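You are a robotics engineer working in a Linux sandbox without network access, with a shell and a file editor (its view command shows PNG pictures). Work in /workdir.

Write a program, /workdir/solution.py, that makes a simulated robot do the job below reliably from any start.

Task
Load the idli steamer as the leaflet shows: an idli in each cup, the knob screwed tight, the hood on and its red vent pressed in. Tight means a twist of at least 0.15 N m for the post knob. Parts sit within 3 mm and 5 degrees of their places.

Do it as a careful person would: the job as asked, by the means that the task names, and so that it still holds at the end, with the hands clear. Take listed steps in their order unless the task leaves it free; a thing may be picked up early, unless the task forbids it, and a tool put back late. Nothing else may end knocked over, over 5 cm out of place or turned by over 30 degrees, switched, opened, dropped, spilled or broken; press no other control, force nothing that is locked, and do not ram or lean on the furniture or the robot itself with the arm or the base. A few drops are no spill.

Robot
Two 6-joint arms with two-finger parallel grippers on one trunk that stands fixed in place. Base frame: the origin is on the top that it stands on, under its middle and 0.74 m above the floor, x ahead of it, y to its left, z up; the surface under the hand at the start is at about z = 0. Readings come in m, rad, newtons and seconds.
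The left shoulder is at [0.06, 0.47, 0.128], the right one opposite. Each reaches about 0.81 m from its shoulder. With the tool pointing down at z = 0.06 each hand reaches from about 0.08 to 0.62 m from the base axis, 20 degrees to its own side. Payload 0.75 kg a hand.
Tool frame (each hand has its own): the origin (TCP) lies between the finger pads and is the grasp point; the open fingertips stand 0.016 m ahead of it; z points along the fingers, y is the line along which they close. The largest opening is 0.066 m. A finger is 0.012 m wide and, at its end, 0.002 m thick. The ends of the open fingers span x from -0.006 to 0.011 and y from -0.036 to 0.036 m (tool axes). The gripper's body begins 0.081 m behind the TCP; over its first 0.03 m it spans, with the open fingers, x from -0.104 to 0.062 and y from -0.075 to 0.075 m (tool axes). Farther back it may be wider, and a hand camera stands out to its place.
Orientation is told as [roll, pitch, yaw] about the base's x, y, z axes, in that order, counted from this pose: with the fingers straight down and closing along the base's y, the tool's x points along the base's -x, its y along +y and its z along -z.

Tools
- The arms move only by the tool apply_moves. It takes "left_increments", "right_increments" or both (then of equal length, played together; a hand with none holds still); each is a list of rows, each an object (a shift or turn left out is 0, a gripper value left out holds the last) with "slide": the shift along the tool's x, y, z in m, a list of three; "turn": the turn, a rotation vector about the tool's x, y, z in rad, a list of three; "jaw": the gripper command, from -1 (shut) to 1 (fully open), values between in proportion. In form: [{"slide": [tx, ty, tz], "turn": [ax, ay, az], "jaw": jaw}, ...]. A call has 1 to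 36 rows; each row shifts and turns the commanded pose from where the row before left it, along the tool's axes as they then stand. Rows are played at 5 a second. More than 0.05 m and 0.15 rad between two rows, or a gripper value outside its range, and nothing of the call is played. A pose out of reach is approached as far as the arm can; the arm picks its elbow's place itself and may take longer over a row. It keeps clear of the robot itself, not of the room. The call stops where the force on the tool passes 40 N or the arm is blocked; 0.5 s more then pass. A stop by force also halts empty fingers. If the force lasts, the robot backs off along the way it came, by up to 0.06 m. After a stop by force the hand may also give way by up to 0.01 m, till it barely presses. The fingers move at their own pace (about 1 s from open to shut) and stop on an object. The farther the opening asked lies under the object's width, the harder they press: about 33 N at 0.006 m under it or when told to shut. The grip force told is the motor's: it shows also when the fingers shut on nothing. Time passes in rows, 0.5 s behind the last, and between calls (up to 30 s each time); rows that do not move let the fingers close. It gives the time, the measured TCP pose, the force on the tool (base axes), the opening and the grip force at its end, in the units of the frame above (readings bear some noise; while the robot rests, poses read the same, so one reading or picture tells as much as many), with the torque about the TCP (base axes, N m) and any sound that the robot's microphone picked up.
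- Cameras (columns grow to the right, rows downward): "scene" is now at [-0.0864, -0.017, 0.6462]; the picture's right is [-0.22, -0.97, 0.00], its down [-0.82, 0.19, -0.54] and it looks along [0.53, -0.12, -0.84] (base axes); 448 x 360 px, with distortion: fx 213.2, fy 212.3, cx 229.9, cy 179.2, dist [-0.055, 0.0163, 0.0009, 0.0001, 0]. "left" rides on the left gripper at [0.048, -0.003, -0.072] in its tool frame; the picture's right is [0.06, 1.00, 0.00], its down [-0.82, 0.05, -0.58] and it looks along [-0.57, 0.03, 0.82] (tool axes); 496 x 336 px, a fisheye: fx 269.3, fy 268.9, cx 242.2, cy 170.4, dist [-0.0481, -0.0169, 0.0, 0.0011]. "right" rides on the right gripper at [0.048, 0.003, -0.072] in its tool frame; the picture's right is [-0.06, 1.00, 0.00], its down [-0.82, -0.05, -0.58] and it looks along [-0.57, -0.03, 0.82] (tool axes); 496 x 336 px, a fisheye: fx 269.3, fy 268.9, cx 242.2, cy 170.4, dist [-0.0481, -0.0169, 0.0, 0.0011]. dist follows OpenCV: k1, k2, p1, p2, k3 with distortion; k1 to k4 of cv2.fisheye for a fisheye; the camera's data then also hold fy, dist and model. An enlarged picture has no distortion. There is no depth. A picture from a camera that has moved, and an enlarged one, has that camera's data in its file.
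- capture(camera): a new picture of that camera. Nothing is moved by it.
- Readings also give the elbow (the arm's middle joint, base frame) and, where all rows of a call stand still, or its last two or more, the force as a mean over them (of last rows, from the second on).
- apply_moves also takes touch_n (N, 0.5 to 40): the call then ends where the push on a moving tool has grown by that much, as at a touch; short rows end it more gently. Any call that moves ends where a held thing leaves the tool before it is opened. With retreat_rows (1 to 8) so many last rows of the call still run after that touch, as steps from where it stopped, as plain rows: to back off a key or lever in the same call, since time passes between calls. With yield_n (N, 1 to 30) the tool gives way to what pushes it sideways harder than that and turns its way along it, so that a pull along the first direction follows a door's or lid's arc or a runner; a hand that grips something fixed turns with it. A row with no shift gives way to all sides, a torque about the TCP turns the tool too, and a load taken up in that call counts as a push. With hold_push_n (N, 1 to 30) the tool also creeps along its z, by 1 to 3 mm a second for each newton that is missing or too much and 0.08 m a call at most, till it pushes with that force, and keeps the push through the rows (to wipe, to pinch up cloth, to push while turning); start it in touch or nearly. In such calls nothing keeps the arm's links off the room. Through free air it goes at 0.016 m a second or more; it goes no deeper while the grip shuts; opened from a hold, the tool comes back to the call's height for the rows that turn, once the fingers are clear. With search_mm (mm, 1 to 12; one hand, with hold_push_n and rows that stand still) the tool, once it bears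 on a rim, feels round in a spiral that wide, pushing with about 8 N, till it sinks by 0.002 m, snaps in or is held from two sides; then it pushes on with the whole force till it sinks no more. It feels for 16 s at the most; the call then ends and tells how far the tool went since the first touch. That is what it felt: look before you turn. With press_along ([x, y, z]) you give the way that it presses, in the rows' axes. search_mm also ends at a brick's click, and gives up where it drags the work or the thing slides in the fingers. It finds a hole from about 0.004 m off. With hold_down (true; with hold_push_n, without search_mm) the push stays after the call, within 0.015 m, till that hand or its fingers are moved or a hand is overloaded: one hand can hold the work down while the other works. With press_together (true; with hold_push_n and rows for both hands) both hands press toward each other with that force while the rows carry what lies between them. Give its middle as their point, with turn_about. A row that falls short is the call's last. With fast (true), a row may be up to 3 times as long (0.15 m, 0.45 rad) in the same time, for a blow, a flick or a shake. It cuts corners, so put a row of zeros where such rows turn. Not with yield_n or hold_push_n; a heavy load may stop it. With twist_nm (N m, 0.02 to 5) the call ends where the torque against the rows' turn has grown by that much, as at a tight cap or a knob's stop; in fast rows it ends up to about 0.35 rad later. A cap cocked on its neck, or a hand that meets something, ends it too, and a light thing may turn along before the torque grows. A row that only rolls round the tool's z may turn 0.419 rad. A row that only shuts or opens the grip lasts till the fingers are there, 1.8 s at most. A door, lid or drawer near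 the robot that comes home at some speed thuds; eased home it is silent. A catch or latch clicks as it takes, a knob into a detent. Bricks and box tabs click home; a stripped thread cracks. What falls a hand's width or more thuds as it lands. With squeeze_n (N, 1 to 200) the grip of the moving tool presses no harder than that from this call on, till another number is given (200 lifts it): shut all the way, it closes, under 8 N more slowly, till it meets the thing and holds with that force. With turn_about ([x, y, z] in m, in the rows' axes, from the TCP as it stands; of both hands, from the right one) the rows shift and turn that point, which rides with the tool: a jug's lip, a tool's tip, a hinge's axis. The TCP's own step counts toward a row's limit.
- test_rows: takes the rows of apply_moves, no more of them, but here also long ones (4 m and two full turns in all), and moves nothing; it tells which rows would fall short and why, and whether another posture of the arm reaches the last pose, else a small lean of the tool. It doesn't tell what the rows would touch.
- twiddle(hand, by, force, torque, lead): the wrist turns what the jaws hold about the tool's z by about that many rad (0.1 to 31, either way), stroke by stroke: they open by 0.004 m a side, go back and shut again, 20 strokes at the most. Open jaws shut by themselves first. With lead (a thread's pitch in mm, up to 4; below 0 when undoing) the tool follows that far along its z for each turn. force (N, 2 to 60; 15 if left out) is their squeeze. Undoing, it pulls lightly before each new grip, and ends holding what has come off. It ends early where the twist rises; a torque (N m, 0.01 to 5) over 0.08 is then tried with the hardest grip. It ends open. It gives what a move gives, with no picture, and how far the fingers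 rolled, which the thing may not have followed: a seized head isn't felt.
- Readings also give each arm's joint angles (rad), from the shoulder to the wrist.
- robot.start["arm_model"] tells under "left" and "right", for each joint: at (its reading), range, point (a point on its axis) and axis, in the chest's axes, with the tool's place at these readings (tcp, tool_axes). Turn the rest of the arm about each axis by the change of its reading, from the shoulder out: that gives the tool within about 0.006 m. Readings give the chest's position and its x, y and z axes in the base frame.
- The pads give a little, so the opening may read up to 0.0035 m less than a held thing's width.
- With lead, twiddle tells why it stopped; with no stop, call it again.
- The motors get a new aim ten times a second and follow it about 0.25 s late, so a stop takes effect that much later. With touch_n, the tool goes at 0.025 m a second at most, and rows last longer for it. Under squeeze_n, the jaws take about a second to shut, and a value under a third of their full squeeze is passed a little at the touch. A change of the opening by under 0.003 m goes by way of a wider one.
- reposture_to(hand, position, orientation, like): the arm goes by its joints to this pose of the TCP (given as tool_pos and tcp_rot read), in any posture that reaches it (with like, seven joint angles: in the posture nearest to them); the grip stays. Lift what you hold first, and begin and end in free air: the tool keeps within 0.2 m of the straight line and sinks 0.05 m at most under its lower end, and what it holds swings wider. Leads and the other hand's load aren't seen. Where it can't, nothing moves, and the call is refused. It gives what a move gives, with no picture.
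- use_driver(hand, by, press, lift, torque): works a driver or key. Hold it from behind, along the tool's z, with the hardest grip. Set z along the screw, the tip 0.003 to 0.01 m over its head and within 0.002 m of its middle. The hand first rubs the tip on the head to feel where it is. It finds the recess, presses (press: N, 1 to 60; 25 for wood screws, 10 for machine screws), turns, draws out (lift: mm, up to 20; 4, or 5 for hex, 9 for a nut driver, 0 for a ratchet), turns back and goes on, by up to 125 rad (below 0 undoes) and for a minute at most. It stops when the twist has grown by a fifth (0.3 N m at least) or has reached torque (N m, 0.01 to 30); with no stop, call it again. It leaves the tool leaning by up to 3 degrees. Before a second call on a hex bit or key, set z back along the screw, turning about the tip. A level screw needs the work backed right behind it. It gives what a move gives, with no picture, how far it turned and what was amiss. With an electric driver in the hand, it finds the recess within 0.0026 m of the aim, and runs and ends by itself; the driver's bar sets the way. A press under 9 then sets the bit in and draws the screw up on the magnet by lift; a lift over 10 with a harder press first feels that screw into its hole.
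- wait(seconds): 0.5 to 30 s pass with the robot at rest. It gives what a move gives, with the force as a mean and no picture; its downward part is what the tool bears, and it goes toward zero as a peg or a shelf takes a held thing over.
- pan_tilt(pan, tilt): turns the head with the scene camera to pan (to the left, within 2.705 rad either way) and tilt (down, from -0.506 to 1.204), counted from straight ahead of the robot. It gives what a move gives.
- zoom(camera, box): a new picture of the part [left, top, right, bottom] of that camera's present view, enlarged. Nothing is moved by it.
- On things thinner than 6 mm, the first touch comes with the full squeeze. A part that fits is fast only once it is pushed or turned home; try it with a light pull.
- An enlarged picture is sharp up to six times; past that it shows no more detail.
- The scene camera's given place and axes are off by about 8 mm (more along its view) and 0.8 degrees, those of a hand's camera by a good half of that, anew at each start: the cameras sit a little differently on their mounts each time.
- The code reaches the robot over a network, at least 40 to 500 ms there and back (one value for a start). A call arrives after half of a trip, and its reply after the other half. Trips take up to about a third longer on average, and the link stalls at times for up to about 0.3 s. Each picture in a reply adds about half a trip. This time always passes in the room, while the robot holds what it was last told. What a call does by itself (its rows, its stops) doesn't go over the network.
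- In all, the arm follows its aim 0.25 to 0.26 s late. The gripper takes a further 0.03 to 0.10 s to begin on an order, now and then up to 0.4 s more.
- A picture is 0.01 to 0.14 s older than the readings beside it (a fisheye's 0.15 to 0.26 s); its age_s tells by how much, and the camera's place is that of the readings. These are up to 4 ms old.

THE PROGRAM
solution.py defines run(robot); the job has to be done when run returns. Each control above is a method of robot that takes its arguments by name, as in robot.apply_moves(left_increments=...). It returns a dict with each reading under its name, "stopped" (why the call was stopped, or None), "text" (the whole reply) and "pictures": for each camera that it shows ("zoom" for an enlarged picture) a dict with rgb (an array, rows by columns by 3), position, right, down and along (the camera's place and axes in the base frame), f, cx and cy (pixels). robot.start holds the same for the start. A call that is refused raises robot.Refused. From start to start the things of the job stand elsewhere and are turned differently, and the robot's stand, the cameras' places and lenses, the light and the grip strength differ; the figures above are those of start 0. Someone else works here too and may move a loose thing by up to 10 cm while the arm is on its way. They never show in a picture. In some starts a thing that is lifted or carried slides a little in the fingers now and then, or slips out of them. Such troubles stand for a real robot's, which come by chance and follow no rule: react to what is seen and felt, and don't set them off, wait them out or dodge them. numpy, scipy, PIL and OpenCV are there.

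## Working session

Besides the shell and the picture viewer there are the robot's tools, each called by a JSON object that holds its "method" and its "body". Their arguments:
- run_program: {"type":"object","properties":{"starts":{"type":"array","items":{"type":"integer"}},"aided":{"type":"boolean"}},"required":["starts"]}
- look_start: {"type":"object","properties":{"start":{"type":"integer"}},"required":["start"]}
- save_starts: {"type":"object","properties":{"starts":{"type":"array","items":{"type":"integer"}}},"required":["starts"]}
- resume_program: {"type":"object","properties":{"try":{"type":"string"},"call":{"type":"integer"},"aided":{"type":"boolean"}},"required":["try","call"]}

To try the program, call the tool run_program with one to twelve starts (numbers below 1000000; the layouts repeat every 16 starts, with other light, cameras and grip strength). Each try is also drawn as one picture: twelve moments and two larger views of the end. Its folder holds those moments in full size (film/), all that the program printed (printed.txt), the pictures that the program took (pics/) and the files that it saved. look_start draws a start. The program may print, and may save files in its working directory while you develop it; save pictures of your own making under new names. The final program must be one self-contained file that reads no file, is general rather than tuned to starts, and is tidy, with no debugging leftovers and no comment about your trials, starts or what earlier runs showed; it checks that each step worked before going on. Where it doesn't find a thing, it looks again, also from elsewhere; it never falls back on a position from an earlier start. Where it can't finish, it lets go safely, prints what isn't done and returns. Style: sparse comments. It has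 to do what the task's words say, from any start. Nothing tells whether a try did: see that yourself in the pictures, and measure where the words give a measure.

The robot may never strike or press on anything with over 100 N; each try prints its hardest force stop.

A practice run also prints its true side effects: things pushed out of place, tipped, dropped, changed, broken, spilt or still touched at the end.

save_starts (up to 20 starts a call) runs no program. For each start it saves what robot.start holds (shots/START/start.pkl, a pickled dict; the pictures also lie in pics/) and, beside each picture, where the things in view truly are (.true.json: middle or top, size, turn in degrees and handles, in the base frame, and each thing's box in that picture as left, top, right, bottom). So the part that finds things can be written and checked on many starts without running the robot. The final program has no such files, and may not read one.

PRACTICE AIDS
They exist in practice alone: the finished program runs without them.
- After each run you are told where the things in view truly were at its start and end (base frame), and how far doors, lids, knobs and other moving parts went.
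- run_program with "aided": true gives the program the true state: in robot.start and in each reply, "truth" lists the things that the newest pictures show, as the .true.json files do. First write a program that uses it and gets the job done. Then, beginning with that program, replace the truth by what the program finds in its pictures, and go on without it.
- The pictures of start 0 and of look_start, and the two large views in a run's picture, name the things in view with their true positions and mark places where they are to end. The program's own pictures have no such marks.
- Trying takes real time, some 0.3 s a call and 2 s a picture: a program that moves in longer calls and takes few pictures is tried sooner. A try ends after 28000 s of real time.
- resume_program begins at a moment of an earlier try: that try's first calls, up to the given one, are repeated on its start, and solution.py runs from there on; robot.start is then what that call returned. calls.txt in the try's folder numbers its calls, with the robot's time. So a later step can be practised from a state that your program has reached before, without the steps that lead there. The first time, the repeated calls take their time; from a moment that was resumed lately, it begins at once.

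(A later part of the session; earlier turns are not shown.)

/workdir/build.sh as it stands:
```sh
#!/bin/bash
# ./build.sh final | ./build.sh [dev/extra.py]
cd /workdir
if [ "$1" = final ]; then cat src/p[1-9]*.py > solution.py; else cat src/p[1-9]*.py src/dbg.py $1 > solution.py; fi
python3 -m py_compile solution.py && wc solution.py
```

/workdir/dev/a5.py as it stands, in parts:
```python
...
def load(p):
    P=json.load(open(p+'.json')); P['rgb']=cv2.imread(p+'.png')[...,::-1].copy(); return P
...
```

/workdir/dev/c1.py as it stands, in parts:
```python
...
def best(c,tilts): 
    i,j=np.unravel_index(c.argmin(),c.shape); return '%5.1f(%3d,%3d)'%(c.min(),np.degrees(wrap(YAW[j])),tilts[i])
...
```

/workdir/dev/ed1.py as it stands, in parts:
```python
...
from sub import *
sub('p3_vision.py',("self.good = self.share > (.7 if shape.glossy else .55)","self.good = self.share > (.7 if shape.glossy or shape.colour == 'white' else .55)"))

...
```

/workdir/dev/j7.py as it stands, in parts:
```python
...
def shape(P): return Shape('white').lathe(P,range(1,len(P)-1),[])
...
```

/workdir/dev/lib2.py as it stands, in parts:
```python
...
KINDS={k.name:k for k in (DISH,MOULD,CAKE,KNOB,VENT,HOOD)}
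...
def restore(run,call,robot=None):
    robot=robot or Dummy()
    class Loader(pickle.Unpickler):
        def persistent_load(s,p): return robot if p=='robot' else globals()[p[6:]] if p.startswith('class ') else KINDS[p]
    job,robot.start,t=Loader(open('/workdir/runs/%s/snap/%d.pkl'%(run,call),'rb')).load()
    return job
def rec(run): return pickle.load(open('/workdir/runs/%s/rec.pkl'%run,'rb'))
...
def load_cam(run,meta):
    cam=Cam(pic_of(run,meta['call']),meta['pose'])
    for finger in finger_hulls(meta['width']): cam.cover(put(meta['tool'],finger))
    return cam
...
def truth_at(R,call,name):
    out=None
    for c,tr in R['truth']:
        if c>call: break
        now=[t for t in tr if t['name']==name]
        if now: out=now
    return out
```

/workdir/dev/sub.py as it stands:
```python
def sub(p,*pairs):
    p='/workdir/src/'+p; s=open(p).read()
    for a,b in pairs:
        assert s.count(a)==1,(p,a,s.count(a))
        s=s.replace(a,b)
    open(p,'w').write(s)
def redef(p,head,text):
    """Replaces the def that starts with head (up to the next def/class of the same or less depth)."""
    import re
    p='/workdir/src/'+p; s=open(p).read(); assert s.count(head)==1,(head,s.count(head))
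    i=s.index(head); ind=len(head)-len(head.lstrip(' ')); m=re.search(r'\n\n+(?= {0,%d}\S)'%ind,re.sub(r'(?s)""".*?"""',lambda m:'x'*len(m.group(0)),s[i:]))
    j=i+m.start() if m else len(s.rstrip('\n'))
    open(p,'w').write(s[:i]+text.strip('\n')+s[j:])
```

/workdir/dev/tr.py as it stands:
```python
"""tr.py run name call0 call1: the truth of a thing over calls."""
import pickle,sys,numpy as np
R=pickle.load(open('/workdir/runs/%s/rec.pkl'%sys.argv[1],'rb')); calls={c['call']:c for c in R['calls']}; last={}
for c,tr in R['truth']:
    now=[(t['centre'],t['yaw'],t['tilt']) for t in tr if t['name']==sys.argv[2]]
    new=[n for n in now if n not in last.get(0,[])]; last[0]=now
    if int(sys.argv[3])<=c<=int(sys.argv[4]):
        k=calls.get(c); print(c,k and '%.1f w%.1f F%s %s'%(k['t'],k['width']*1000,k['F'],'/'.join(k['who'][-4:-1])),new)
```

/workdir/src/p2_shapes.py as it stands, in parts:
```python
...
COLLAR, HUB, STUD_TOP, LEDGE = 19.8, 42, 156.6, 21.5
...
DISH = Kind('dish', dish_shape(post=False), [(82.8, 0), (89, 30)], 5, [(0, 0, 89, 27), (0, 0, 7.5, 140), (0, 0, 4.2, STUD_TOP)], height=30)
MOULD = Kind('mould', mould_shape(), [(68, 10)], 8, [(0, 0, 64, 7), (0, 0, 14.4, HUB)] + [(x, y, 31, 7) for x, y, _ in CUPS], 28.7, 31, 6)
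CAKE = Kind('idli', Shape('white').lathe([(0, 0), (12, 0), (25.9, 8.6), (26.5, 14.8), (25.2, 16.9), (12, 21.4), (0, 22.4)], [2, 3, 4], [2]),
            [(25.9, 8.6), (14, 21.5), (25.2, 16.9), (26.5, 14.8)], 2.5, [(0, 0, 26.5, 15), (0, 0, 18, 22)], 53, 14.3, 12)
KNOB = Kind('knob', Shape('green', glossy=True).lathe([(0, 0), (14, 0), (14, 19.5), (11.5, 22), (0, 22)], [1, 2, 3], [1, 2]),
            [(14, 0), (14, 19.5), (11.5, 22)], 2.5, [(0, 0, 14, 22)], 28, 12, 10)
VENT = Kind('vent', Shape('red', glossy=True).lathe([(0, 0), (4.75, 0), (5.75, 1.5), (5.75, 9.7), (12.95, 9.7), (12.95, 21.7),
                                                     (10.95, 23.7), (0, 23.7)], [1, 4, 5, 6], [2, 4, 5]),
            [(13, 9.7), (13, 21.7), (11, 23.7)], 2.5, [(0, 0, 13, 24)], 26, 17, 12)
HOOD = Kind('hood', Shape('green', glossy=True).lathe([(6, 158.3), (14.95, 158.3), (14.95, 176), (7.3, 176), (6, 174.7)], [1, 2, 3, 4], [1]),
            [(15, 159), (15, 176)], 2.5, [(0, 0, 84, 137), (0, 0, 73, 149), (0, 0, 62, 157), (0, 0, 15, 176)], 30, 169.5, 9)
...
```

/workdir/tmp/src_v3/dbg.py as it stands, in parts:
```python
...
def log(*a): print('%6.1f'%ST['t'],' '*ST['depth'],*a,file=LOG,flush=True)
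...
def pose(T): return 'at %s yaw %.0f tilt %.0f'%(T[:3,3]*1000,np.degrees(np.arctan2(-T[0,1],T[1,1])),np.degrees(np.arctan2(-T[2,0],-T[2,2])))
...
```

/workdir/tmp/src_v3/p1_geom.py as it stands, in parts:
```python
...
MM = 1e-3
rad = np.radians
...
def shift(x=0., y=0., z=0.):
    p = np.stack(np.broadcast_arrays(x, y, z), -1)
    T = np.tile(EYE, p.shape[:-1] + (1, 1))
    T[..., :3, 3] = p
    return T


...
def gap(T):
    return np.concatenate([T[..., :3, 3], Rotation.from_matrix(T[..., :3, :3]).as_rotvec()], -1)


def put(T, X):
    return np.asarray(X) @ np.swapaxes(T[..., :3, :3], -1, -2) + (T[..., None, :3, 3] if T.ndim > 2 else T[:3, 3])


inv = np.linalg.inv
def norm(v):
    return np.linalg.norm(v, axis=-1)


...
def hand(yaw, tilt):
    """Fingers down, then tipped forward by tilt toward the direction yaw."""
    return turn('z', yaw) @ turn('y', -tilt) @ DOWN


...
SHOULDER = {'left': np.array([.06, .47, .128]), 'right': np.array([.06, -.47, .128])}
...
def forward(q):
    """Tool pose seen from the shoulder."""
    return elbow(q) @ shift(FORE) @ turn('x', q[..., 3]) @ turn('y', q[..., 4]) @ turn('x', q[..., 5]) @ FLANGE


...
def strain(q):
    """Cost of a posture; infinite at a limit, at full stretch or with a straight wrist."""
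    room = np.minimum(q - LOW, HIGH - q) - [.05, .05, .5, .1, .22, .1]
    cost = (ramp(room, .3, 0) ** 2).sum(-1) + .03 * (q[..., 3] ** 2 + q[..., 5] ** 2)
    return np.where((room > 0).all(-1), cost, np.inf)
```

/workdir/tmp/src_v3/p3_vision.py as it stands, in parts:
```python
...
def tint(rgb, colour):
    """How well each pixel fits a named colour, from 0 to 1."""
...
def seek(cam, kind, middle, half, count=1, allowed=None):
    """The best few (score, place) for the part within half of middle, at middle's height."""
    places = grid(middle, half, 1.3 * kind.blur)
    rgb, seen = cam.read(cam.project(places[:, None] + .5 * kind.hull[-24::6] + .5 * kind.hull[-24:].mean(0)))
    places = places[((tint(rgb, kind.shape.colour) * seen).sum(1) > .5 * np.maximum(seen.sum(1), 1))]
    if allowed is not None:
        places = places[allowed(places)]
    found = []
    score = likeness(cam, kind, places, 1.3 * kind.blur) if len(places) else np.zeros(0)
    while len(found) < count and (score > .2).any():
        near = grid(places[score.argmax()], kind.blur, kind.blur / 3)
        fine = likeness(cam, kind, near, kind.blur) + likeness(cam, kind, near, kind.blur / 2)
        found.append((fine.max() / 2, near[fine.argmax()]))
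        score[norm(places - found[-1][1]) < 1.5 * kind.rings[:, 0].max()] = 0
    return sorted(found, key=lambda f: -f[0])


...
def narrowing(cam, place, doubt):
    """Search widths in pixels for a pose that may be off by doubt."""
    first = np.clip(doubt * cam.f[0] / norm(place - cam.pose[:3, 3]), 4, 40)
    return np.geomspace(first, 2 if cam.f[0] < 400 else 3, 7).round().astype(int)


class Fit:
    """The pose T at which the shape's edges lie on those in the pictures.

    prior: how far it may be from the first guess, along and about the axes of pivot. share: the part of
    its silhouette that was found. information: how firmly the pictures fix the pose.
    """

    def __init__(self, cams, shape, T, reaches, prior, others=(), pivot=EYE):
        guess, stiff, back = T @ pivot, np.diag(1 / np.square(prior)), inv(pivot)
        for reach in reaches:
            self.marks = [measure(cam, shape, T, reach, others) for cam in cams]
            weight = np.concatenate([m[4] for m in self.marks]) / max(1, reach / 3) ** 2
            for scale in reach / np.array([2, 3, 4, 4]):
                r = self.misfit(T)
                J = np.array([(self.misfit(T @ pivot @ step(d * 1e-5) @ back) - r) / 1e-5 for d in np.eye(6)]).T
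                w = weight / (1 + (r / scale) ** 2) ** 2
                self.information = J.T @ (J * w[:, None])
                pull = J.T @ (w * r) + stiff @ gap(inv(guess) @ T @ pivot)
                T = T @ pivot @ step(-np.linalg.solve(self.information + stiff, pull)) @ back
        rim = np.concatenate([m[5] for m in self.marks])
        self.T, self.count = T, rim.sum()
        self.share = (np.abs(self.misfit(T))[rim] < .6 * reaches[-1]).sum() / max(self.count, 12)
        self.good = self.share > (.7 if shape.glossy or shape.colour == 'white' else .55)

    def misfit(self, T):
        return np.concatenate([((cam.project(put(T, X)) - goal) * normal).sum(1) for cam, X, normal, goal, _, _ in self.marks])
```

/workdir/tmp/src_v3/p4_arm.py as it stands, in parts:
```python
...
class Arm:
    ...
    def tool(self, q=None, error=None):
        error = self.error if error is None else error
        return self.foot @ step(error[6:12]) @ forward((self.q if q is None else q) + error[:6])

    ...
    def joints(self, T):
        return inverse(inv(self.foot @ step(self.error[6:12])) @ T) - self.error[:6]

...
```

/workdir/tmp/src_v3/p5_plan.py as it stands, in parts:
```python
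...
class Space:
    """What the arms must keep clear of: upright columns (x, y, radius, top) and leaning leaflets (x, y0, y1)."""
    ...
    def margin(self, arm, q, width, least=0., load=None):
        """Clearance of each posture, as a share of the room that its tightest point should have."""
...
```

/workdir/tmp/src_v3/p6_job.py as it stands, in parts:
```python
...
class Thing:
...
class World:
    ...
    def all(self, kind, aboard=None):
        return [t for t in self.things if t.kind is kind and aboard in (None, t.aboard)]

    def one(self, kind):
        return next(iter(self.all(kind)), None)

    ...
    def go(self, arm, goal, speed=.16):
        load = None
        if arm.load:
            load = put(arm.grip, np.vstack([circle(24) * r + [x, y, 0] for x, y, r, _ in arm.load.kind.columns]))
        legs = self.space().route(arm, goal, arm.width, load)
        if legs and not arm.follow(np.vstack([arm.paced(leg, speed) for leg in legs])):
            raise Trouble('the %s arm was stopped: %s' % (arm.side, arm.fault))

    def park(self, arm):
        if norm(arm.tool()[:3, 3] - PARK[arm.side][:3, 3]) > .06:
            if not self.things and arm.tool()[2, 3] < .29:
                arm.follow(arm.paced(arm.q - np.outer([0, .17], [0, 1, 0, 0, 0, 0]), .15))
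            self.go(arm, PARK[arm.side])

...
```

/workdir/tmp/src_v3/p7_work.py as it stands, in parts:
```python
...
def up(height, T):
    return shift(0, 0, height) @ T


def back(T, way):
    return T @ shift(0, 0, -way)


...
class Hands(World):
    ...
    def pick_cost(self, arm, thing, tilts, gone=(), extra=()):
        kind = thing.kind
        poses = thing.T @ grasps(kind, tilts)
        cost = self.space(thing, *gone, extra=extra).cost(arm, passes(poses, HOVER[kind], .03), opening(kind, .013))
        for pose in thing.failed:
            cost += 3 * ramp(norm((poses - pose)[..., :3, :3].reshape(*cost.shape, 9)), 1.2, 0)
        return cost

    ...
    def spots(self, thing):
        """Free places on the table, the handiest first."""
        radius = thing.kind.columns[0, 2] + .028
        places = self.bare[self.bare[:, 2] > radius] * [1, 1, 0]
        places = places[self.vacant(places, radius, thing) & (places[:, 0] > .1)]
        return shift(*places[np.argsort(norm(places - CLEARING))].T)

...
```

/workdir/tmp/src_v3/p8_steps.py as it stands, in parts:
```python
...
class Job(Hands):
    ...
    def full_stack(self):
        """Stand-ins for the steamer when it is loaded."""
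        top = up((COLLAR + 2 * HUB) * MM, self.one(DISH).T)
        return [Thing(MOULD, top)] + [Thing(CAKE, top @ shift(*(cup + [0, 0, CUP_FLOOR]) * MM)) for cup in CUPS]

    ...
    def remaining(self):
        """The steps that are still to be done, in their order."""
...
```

```bash
cd /workdir && cat > dev/j11.py <<'EOF'
from lib2 import *
def trace(run,t0,t1):
    R=rec(run); job=restore(run,max(int(f[:-4]) for f in os.listdir('/workdir/runs/%s/snap'%run))); arm=job.right
    for c in R['calls']:
        if t0<=c['t']<=t1:
            T=arm.tool(c['q']); print(c['call'],c['t'],c['who'][-3:-1],'tcp',(T[:3,3]*1000).round(1),'lead',((c['command']-c['q'])*1000).round(),'bias',(c['bias']*1000).round(),'F',c['F'],'w %.1f'%(c['width']*1000))
trace(sys.argv[1],float(sys.argv[2]),float(sys.argv[3]))
EOF
python3 dev/j11.py 015_start104 1041 1060; sed -n 46,52p runs/015_start102/dbg.txt | cut -c1-150;  python3 dev/j11.py 015_start102 140 156.5
```

```text
472 1041.2 ['follow', 'play'] tcp [481.  -23.6 218.7] lead [  -3.  -72. -122.  -87.  962.  134.] bias [ 3.  4. -5.  1.  1. 14.] F [-2.1, -1.4, 0.3] w 35.8
474 1043.6 ['grasp', 'jaws'] tcp [481.6 -23.1 218.4] lead [ -3.   1.  10. -11. -16.  19.] bias [  3.  -3.   3. -11. -15.  19.] F [0.3, 0.5, 1.9] w 42.9
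475 1046.0 ['follow', 'play'] tcp [504.   -0.3 190.2] lead [  -8. -117.  102.    9.   44.    4.] bias [  3.  -3.   3. -11. -15.  19.] F [-2.9, -3.5, 0.1] w 42.9
476 1047.7 ['follow', 'play'] tcp [506.9   3.3 175.9] lead [  1. -30.  24. -12. -13.  21.] bias [  3.  -2.   7. -11.  -7.  17.] F [-3.8, -5.3, -1.1] w 42.9
477 1049.1 ['settle', 'play'] tcp [506.7   3.3 175.5] lead [-6.  8. -7.  5. -2.  7.] bias [  3.  -2.   7. -11.  -7.  17.] F [-1.7, -2.6, 1.0] w 42.9
478 1050.5 ['settle', 'play'] tcp [507.8   4.8 177. ] lead [-3. -2.  6.  1. -3.  9.] bias [ 3. -2.  7. -7. -9. 14.] F [2.0, 1.1, 0.7] w 42.9
479 1051.9 ['settle', 'play'] tcp [507.1   4.5 175.9] lead [ -1.  -3.   6.  -4. -11.   7.] bias [ 3. -2.  7. -5. -6. 13.] F [-0.8, -0.1, -0.2] w 42.9
480 1053.3 ['settle', 'play'] tcp [507.1   4.4 175.9] lead [-1. -3.  7. -5. -4.  5.] bias [ 3. -2.  7. -9. -4. 12.] F [-2.1, -2.6, -0.3] w 42.9
481 1054.8 ['settle', 'play'] tcp [506.9   4.5 176. ] lead [-2. -2.  8. -3. -6. 10.] bias [  3.  -2.   7. -10.  -4.   9.] F [-0.3, -0.4, 3.3] w 42.9
482 1056.2 ['settle', 'play'] tcp [505.9   5.3 176. ] lead [  1.  -1.   5. -28.  -4.  16.] bias [ 3. -2.  7. -9. -4. 11.] F [1.3, 2.5, 0.1] w 42.9
483 1057.6 ['settle', 'play'] tcp [505.9   5.1 175.7] lead [ -2.  -2.   6. -14.  -5.  16.] bias [ -0.  -2.   7. -13.  -4.  11.] F [0.6, 2.4, 1.0] w 42.9
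484 1060.0 ['follow', 'play'] tcp [490.8 -16.3 195.7] lead [  5. 101. -94. -36. -31.  42.] bias [ -2.  -2.   7. -12.  -4.  11.] F [5.0, 6.3, 1.1] w 42.9
 134.6   f007_genexpr orange share 0.97 n 152 at [ 326.  -107.2   21.6] moved [-0.2  2.7  1.6] lean 0.2 turned 0.3
 134.6  snapshot 66
 134.6  > fill_cup
 134.6   > take right idli[ 474. -110.    0.]  
 140.9    go right at [ 466.1 -116.6   75.4] yaw 40 tilt 10 off [ 2.4 -0.9  7.7]
 140.9    f008_genexpr white share 1.00 n 79 at [ 474.  -110.2    1.8] moved [0.3 0.1 1.8] lean 1.4 turned -0.0
 156.5    !! TROUBLE the fingers did not get round the idli
67 140.9 ['follow', 'play'] tcp [ 468.6 -117.5   83. ] lead [  -77.  -454.   720.   730.  -285. -1496.] bias [ 1. -9. -9.  2. -0.  3.] F [0.2, 0.1, 1.3] w 36.4
69 142.9 ['grasp', 'jaws'] tcp [ 469.  -118.2   81.4] lead [ 5.  6.  4. -3. -7.  5.] bias [ 5. -1. -3.  0. -5.  7.] F [-1.4, 0.1, 0.7] w 66.2
70 145.0 ['follow', 'play'] tcp [ 469.7 -111.2   39.4] lead [ -1. -48. -51. -15. 115.   8.] bias [ 5. -1. -3.  0. -5.  7.] F [0.2, 0.1, 1.7] w 66.2
71 146.3 ['follow', 'play'] tcp [ 471.  -111.2   27.8] lead [  6. -12.  -6.  -0.  27.   1.] bias [ 5. -5.  3.  0. -8.  7.] F [1.3, 0.7, 1.4] w 66.2
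72 147.5 ['settle', 'play'] tcp [ 471.4 -110.9   27.7] lead [ 1.  7. -1. -7.  5.  1.] bias [ 5. -5.  3.  0. -8.  7.] F [1.9, 1.3, 1.2] w 66.2
73 148.6 ['settle', 'play'] tcp [ 471.6 -110.4   27. ] lead [ 2. -5. -1. -3.  4.  3.] bias [ 5. -5.  3. -2. -8.  7.] F [2.5, 3.0, 0.6] w 66.2
74 149.8 ['settle', 'play'] tcp [ 471.3 -110.7   26.7] lead [ 2. -5. -0. -5. -2.  3.] bias [ 5. -5.  3. -2. -8.  7.] F [-0.6, -1.2, -0.6] w 66.2
75 150.9 ['settle', 'play'] tcp [ 471.3 -111.    26.9] lead [ 1. -5. -6.  2.  1. -2.] bias [ 5. -5.  1. -4. -2.  7.] F [-1.9, -1.3, -0.7] w 66.2
76 152.0 ['settle', 'play'] tcp [ 470.  -110.3   28.2] lead [ -3.  -5.  -3.   3.  -4. -16.] bias [ 5. -5. -1.  2.  2.  7.] F [-2.7, -2.6, -1.0] w 66.2
77 153.2 ['settle', 'play'] tcp [ 470.  -110.2   28.5] lead [-2. -5. -4.  8. -1.  2.] bias [ 5. -5.  0. -0. -1.  1.] F [-1.7, -1.1, 0.5] w 66.2
78 154.3 ['settle', 'play'] tcp [ 469.5 -109.2   28.7] lead [  2.  -5.   2. -15.  -2.   3.] bias [ 5. -5.  0.  0. -1. -0.] F [0.3, 1.0, 0.5] w 66.2
79 156.5 ['follow', 'play'] tcp [ 465.6 -116.7   61. ] lead [ 11.  52.  16. -25. -87.  25.] bias [ 1. -5.  0. -3. -1.  2.] F [1.0, 1.7, -2.2] w 66.2
```

```bash
cd /workdir && grep -n -E "relay|> put_hood|> press_vent|snapshot" runs/015_start103/dbg.txt | tail -22 | head -12; python3 dev/tr.py 015_start103 "steam vent" 0 600 | grep -v "\[\]$" | cut -c1-150 | head; cat > dev/j12.py <<'EOF'
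from lib2 import *
run='015_start103'
for call in sorted(int(f[:-4]) for f in os.listdir('/workdir/runs/%s/snap'%run))[1:]:
    job=restore(run,call); v=job.one(VENT)
    if not v or call>570: continue
    tilts=np.arange(0,31,10); anyhow=np.arange(-30,61,10)
    gone,extra=job.all(MOULD,aboard=False)+job.all(CAKE,aboard=False)+job.all(KNOB)+job.all(HOOD),job.full_stack()+[Thing(HOOD,up(LEDGE*MM,job.one(DISH).T))]
    if job.remaining()[0].__name__ in('stack_mould','put_hood','press_vent'):
        print(call,job.remaining()[0].__name__,v.place,'later',job.pick_cost(job.right,v,tilts,gone,extra).min(),'now R',job.pick_cost(job.right,v,anyhow).min(),'L',job.pick_cost(job.left,v,anyhow).min(),'spots',len(job.spots(v)), 'clutter',np.array(job.clutter).round(3).tolist())
EOF
python3 dev/j12.py
```

```text
473: 934.8  snapshot 558
474: 934.8  > press_vent
475: 934.8   > relay vent[336.  62.   0.] 
478: 934.8  snapshot 558
482: 938.5  snapshot 566
483: 938.5  > press_vent
484: 938.5   > relay vent[336.  62.   0.] 
487: 938.5  snapshot 566
491: 942.1  snapshot 574
492: 942.1  > press_vent
493: 942.1   > relay vent[336.  62.   0.] 
496: 942.1  snapshot 574
1 1.6 w65.9 F[2.2, -1.9, -0.9] park/follow/play [([0.336, 0.06, 0.012], 33.0, 0)]
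46 stack_mould [0.34 0.06 0.  ] later inf now R inf L inf spots 39 clutter [[0.189, -0.158, 0.026, 0.022], [0.348, 0.067, 0.023, 0.022], [0.417, 0.376, 0.031, 0.022]]
163 stack_mould [0.34 0.06 0.  ] later inf now R inf L inf spots 84 clutter [[0.189, -0.158, 0.026, 0.022], [0.348, 0.067, 0.023, 0.022], [0.417, 0.376, 0.031, 0.022]]
263 stack_mould [0.34 0.06 0.  ] later inf now R inf L inf spots 111 clutter [[0.189, -0.158, 0.026, 0.022], [0.348, 0.067, 0.023, 0.022], [0.417, 0.376, 0.031, 0.022]]
502 put_hood [0.34 0.06 0.  ] later inf now R inf L inf spots 175 clutter [[0.189, -0.158, 0.026, 0.022], [0.348, 0.067, 0.023, 0.022], [0.417, 0.376, 0.031, 0.022]]
541 press_vent [0.34 0.06 0.  ] later inf now R inf L inf spots 236 clutter [[0.189, -0.158, 0.026, 0.022], [0.348, 0.067, 0.023, 0.022], [0.417, 0.376, 0.03, 0.022]]
550 press_vent [0.34 0.06 0.  ] later inf now R inf L inf spots 335 clutter [[0.189, -0.158, 0.026, 0.022], [0.348, 0.067, 0.023, 0.022], [0.417, 0.376, 0.031, 0.022]]
558 press_vent [0.34 0.06 0.  ] later inf now R inf L inf spots 336 clutter [[0.189, -0.158, 0.026, 0.022], [0.348, 0.067, 0.023, 0.022], [0.417, 0.376, 0.03, 0.022]]
566 press_vent [0.34 0.06 0.  ] later inf now R inf L inf spots 335 clutter [[0.189, -0.158, 0.026, 0.022], [0.348, 0.067, 0.023, 0.022], [0.417, 0.376, 0.031, 0.022]]
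```

```bash
cd /workdir && python3 - <<'EOF'
import sys; sys.path.insert(0,'dev')
from sub import *
sub('p3_vision.py',("""        self.T, self.count = T, rim.sum()
        self.share = (np.abs(self.misfit(T))[rim] < .6 * reaches[-1]).sum() / max(self.count, 12)
""","""        self.T, self.count = T, rim.sum()
        found = (np.abs(self.misfit(T)) < .6 * reaches[-1]) * rim / max(self.count, 12)
        self.share, self.strength = found.sum(), found @ np.concatenate([m[4] for m in self.marks])
"""),("""its silhouette that was found. information: how firmly the pictures fix the pose.""",
"""its silhouette that was found. strength: the same, with faint edges counting less. information: how
    firmly the pictures fix the pose."""),
("""    places = places[((tint(rgb, kind.shape.colour) * seen).sum(1) > .5 * np.maximum(seen.sum(1), 1))]
""","""    if kind is not DISH:
        places = places[((tint(rgb, kind.shape.colour) * seen).sum(1) > .5 * np.maximum(seen.sum(1), 1))]
"""))
EOF
cat > dev/j13.py <<'EOF'
from lib2 import *
NAME={'idli':'idli','mould':'idli mould','knob':'post knob','vent':'steam vent','hood':'steamer hood'}
out={}
for run in sys.argv[1:]:
    R=rec(run); calls=sorted([c for c in R['calls'] if c['call']],key=lambda c:c['call']); best={}
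    for f in R['fits']:
        m=f['meta']
        if not m or f['kind'] not in NAME: continue
        key=(m['call'],f['kind'],tuple((f['T'][:2,3]/.03).round()))
        if key not in best or f['share']>best[key]['share']: best[key]=f
    for f in best.values():
        m=f['meta']; kind=KINDS[f['kind']]
        if f['share']<.6 or kind is MOULD: continue
        prev=[c for c in calls if c['call']<m['call'] and c['side']==m['side']][-1]
        cam=load_cam(run,m); tr=truth_at(R,m['call'],NAME[f['kind']]); d=min(norm((np.array(t['centre'])-f['T'][:3,3])[:2]) for t in tr)
        fit=Fit([cam],kind.shape,f['T'],narrowing(cam,f['T'][:3,3],.002),(.003,.003,.002,.03,.03,.001),pivot=shift(*kind.middle))
        out.setdefault((kind.name,prev['load']==kind.name,d<.016),[]).append((fit.share,fit.strength,run[-3:],m['call']))
for k,v in sorted(out.items()):
    a=np.array([x[:2] for x in v]); print(k,len(v),'share',np.percentile(a[:,0],[0,5,50,100]),'strength',np.percentile(a[:,1],[0,5,50,100]),[x[2:] for x in sorted(v,key=lambda x:x[1])[:3]])
EOF
OMP_NUM_THREADS=1 python3 dev/j13.py 015_start10{0,1,2,3,4,5,6,7}
```

```text
('hood', False, np.True_) 24 share [0.78 0.78 0.97 1.  ] strength [0.71 0.73 0.96 1.  ] [('104', 608), ('102', 569), ('106', 696)]
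('hood', True, np.False_) 6 share [0.63 0.64 0.71 0.77] strength [0.28 0.3  0.38 0.59] [('101', 592), ('101', 595), ('101', 592)]
('hood', True, np.True_) 33 share [0.89 0.95 0.97 1.  ] strength [0.89 0.95 0.97 1.  ] [('100', 563), ('104', 509), ('102', 543)]
('idli', False, np.True_) 223 share [0.63 0.83 1.   1.  ] strength [0.62 0.83 1.   1.  ] [('101', 196), ('103', 139), ('106', 192)]
('idli', True, np.True_) 237 share [0.39 0.55 0.99 1.  ] strength [0.39 0.51 0.98 1.  ] [('100', 111), ('104', 137), ('107', 155)]
('knob', False, np.True_) 72 share [0.56 0.67 0.99 1.  ] strength [0.26 0.45 0.99 1.  ] [('103', 502), ('106', 568), ('104', 462)]
('knob', True, np.True_) 28 share [0.81 0.86 0.97 1.  ] strength [0.81 0.86 0.97 1.  ] [('101', 421), ('104', 349), ('104', 357)]
('vent', False, np.True_) 17 share [0.88 0.89 0.96 1.  ] strength [0.88 0.89 0.96 1.  ] [('104', 547), ('106', 675), ('102', 581)]
('vent', True, np.True_) 31 share [0.79 0.9  0.98 1.  ] strength [0.79 0.9  0.97 1.  ] [('106', 635), ('106', 695), ('101', 97)]
```

```bash
cd /workdir && cat > dev/x5.py <<'EOF'

def DEV(robot):
    job=Job(robot); arm=job.right; job.park(job.left); job.park(arm); rng=np.random.default_rng(0); out=[]
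    home=shift(.26,-.34,.2)@hand(.5,0); job.go(arm,home); ST['quiet']=1
    while len(out)<700:
        if len(out)%3: a,r=rng.uniform(-1.2,2.2),rng.uniform(.1,.24); p=SHOULDER['right']*[1,1,0]+[r*np.cos(a),r*np.sin(a),.017]
        else: a,r=rng.uniform(-1.7,1.2),rng.uniform(.07,.22); p=np.array([r*np.cos(a),r*np.sin(a),.017])
        G=back(shift(*p)@hand(rng.uniform(0,6.3),rad(rng.uniform(-25,50))),.012); q=arm.joints(G)
        if not np.isfinite(strain(q)) or Space([],[]).margin(arm,q[None],.04)[0]<.2: continue
        T=forward(np.array([arm.command,(arm.command+q)/2+[0,-.15,0,0,0,0],arm.joints(back(G,.05)),q]))
        if not np.isfinite(T).all(): continue
        try: r=robot.r.test_rows(right_increments=[{'slide':d[:3].tolist(),'turn':d[3:].tolist()} for d in gap(inv(T[:-1])@T[1:])])
        except robot.Refused as e: log('refused',e); out.append((q,'refused')); continue
        out.append((q,r['text']))
    pickle.dump(out,open('body.pkl','wb'))
EOF
./build.sh dev/x5.py
```

```text
 1803 11203 92113 solution.py
```

{"method": "run_program", "body": {"starts": [104], "aided": true}}

```text
start 104: the program ran to its end; ended at 368 s after 704 calls; force stops 0; side effects: none; picture: runs/017_start104/film.png
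truly, at the start (base frame, m): steamer dish middle [0.375, -0.16, 0.079], turned -90.0 degrees; idli mould middle [0.279, 0.01, 0.021], turned -90.0 degrees; idli middle [0.262, -0.337, 0.015], turned -90.0 degrees; idli middle [0.24, -0.471, 0.015], turned -99.0 degrees; idli middle [0.516, -0.367, 0.011], turned 180.0 degrees; idli mould middle [0.232, 0.167, 0.021], turned -35.0 degrees; idli middle [0.336, -0.511, 0.015], turned 167.0 degrees; idli middle [0.51, -0.514, 0.011], turned 81.0 degrees; idli middle [0.421, -0.338, 0.015], turned -178.0 degrees; idli mould middle [0.465, 0.223, 0.021], turned -91.0 degrees; idli middle [0.514, -0.171, 0.011], turned -82.0 degrees; idli middle [0.155, -0.238, 0.011], turned 98.0 degrees; idli middle [0.516, -0.267, 0.011], turned 28.0 degrees; steamer hood middle [0.51, 0.0, 0.088], turned -90.0 degrees; post knob middle [0.225, -0.126, 0.011], turned 1.0 degrees; steam vent middle [0.158, -0.378, 0.012], turned -115.0 degrees
truly, at the end (base frame, m): steamer dish middle [0.375, -0.16, 0.079], turned -90.0 degrees; idli mould middle [0.279, 0.01, 0.021], turned -90.0 degrees; idli middle [0.262, -0.337, 0.015], turned -90.0 degrees; idli middle [0.24, -0.471, 0.015], turned -99.0 degrees; idli middle [0.516, -0.367, 0.011], turned 180.0 degrees; idli mould middle [0.232, 0.167, 0.021], turned -35.0 degrees; idli middle [0.336, -0.511, 0.015], turned 167.0 degrees; idli middle [0.421, -0.338, 0.015], turned -178.0 degrees; idli mould middle [0.465, 0.223, 0.021], turned -91.0 degrees; idli middle [0.514, -0.171, 0.011], turned -82.0 degrees; idli middle [0.155, -0.238, 0.011], turned 98.0 degrees; idli middle [0.516, -0.267, 0.011], turned 28.0 degrees; steamer hood middle [0.51, 0.0, 0.088], turned -90.0 degrees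; post knob middle [0.225, -0.126, 0.011], turned 1.0 degrees; steam vent middle [0.158, -0.378, 0.012], turned -115.0 degrees; steel platter middle [0.34, -0.415, 0.006], turned -90.0 degrees
```

```bash
cd /workdir && cat > dev/j14.py <<'EOF'
from lib2 import *
import re,collections
D=pickle.load(open('runs/017_start104/body.pkl','rb'))
print(collections.Counter(re.sub(r'[-\d.]+','#',t.split('\n')[0])[:150] for q,t in D).most_common(6))
class A:
    foot=shift(*SHOULDER['right'])
    def tool(s,q): return s.foot@forward(q)
Q=np.array([q for q,t in D]); bad=np.array([bool(re.search(r"row 3[^|]*body",t)) for q,t in D]); T=A().tool(Q)
m=Space([],[]).margin(A(),Q,.04); rs=norm(T[:,:2,3]-SHOULDER['right'][:2]); r0=norm(T[:,:2,3])
print(bad.sum(),'bad with margin>1:',(bad&(m>1)).sum(),'near trunk',(bad&(r0<rs)).sum())
def seg(X,a,b):
    u=np.clip(((X-a)*(b-a)).sum(-1)/((b-a)**2).sum(-1),0,1); return norm(X-a-u[...,None]*(b-a))
for name,near,c in (('shoulder',r0>=rs,SHOULDER['right'][:2]),('trunk',r0<rs,np.zeros(2))):
  for z in (0,-.03,-.06,-.09,-.12,-.16):
    P=put(T,[[0,0,z]])[:,0]; d=norm(P[:,:2]-c)
    if (bad&near).any(): print(name,z,'bad max %.3f'%d[bad&near].max(),'good below it',(d[~bad&near]<d[bad&near].max()).sum(),'of',(~bad&near).sum(),'good min %.3f'%d[~bad&near].min())
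EOF
python3 dev/j14.py
```

```text
[('every row is in reach', 676), ("right hand would fall short: row # (row #: the arm would meet the robot's body; short by # m and # rad; no clear posture reaches the last pose from he", 22), ("right hand would fall short: row #, # (row #: the arm would meet the robot's body; short by # m and # rad; no clear posture reaches the last pose from", 1), ('right hand would fall short: row # (row #: joint # at its end (# is at the shoulder); short by # m and # rad; another posture of the arm reaches the l', 1)]
22 bad with margin>1: 19 near trunk 3
shoulder 0 bad max 0.161 good below it 31 of 445 good min 0.128
shoulder -0.03 bad max 0.169 good below it 24 of 445 good min 0.139
shoulder -0.06 bad max 0.178 good below it 23 of 445 good min 0.150
shoulder -0.09 bad max 0.192 good below it 44 of 445 good min 0.162
shoulder -0.12 bad max 0.208 good below it 109 of 445 good min 0.173
shoulder -0.16 bad max 0.231 good below it 244 of 445 good min 0.189
trunk 0 bad max 0.096 good below it 11 of 233 good min 0.079
trunk -0.03 bad max 0.101 good below it 6 of 233 good min 0.089
trunk -0.06 bad max 0.111 good below it 10 of 233 good min 0.099
trunk -0.09 bad max 0.125 good below it 29 of 233 good min 0.096
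trunk -0.12 bad max 0.141 good below it 61 of 233 good min 0.090
trunk -0.16 bad max 0.164 good below it 102 of 233 good min 0.083
```

```bash
cd /workdir && cat >> dev/j14.py <<'EOF'
print()
for name,near,c in (('shoulder',r0>=rs,SHOULDER['right'][:2]),('trunk',r0<rs,np.zeros(2))):
  res=[]
  for x in (-.03,-.015,0,.015):
   for y in (0,.015,.03,.045):
    for z in (0,-.02,-.04,-.06,-.08):
      P=put(T,[[x,y,z],[x,-y,z]]); d=norm(P[...,:2]-c).min(1); res.append(((d[~bad&near]<d[bad&near].max()).sum(),x,y,z,round(d[bad&near].max(),3)))
  print(name,[tuple(map(float,r)) for r in sorted(res)[:6]])
EOF
python3 dev/j14.py | tail -2
```

```text
shoulder [(1.0, 0.0, 0.045, -0.02, 0.127), (2.0, 0.0, 0.045, 0.0, 0.119), (5.0, 0.0, 0.045, -0.04, 0.138), (9.0, 0.0, 0.03, -0.04, 0.147), (9.0, 0.0, 0.03, -0.02, 0.138), (12.0, 0.0, 0.03, 0.0, 0.133)]
trunk [(0.0, 0.0, 0.03, -0.04, 0.08), (0.0, 0.0, 0.03, -0.02, 0.075), (0.0, 0.0, 0.045, -0.02, 0.064), (1.0, 0.0, 0.045, -0.04, 0.07), (1.0, 0.0, 0.045, 0.0, 0.059), (3.0, 0.0, 0.015, -0.04, 0.091)]
```

```bash
cd /workdir && python3 dev/tr.py 015_start105 "steam vent" 0 700 | grep -v "\[\]$" | cut -c1-150 | head -5; sed -n 550,561p runs/015_start105/dbg.txt | cut -c1-150;  sed -n 82,90p runs/015_start104/dbg.txt | cut -c1-150; python3 dev/moves.py 015_start10{0,1,2,3,4,5,6,7} | grep -v -E "stroke|tighten|regrip" | cut -c1-120 | head -40
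```

```text
1 1.6 w66.1 F[3.5, 0.5, 1.7] park/follow/play [([0.465, -0.225, 0.012], -29.0, 0)]
1026.9  snapshot 600
1026.9  > press_vent
1026.9   > take right vent[ 357. -642.    0.]  
1032.4    go right at [ 347.7 -636.3   78.1] yaw -30 tilt 10 off [ 9.6  4.7 -6. ]
1032.4    f217_genexpr red share 0.43 n 68 at [ 339.8 -665.9    0.2] moved [-1.1  1.6  0.2] lean 0.0 turned 0.0
1032.4    f218_genexpr red share 0.47 n 68 at [ 356.3 -641.9   -0.2] moved [-0.7 -0.3 -0.2] lean 0.0 turned 0.0
1032.4    f219_genexpr red share 0.56 n 68 at [ 360.9 -640.3   -0.1] moved [-3.1  1.3 -0.1] lean 0.0 turned -0.0
1032.4    f220_genexpr red share 0.38 n 68 at [ 359.7 -636.9   -0.2] moved [ 0.6 -1.9 -0.2] lean 0.0 turned -0.0
1032.4    f221_genexpr red share 0.49 n 68 at [ 351.8 -639.9   -0. ] moved [ 0.5 -2.3 -0. ] lean 0.0 turned -0.0
1032.4    f222_genexpr red share 0.50 n 68 at [ 351.4 -645.1    0.1] moved [0.1 0.6 0.1] lean 0.0 turned -0.0
1032.4    f223_genexpr red share 0.49 n 67 at [ 359.5 -647.9    0. ] moved [0.3 0.4 0. ] lean 0.0 turned 0.0
1032.4    !! TROUBLE the vent is not where it was
 214.2    f029_genexpr white share 0.32 n 75 at [ 251.4 -314.8   -1. ] moved [ 1.8 -0.8 -1. ] lean 0.3 turned -0.0
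 214.2    f030_genexpr white share 0.36 n 67 at [ 297.2 -357.6   -0.9] moved [-0.3  1.1 -0.9] lean 0.1 turned -0.0
 214.2    f031_genexpr white share 0.20 n 79 at [ 270.2 -334.1    0.5] moved [-1.   2.1  0.5] lean 0.0 turned -0.0
 214.2    f032_genexpr white share 0.25 n 79 at [ 277.4 -334.9    0.6] moved [-0.9  1.3  0.6] lean 0.0 turned 0.0
 214.2    f033_genexpr white share 0.18 n 79 at [ 275.2 -329.5   -0.2] moved [ 1.8  0.  -0.2] lean 0.0 turned -0.0
 214.2    f034_genexpr white share 0.13 n 79 at [ 269.2 -334.5   -0.7] moved [ 3.6 -2.4 -0.7] lean 0.0 turned 0.0
 214.2    f035_genexpr white share 0.13 n 79 at [ 266.9 -340.3   -0.1] moved [ 1.2  0.1 -0.1] lean 0.0 turned 0.0
 214.2    f036_genexpr white share 0.24 n 79 at [ 272.1 -340.8    0.9] moved [-1.3  2.1  0.9] lean 0.2 turned 0.0
 214.2    !! TROUBLE the idli is not where it was
015_start100 1
015_start101 4
  23 t44 steamer dish [ 375 -160   79    0]->[ 405 -165   79    0] view/go/follow/play
  390 t677 idli [ 167 -294   13    8]->[ 168 -296   14   14] fill_cup/take/grasp/jaws
  598 t1077 steamer hood [199  71 119  55]->[211  55  84  92] release/slide/follow/play
  599 t1078 steamer hood [211  55  84  92]->[227  62  83  91] attempt/loud/recover/jaws
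015_start102 2
  63 t131 steamer dish [ 325 -110   79    0]->[ 324 -105   79    0] lower/slide/follow/play
  376 t624 idli [ 135 -305   13    9]->[ 136 -307   14   12] fill_cup/take/grasp/jaws
015_start103 0

015_start104 2
  92 t214 idli [ 262 -337   15    0]->[ 261 -362   15    0] grasp/go/follow/play
  93 t-1 idli [ 261 -362   15    0]->[ 259 -398   15    0] None
015_start105 0

015_start106 1
  23 t44 steamer dish [ 375 -160   79    0]->[ 399 -179   79    0] view/go/follow/play
015_start107 0
```

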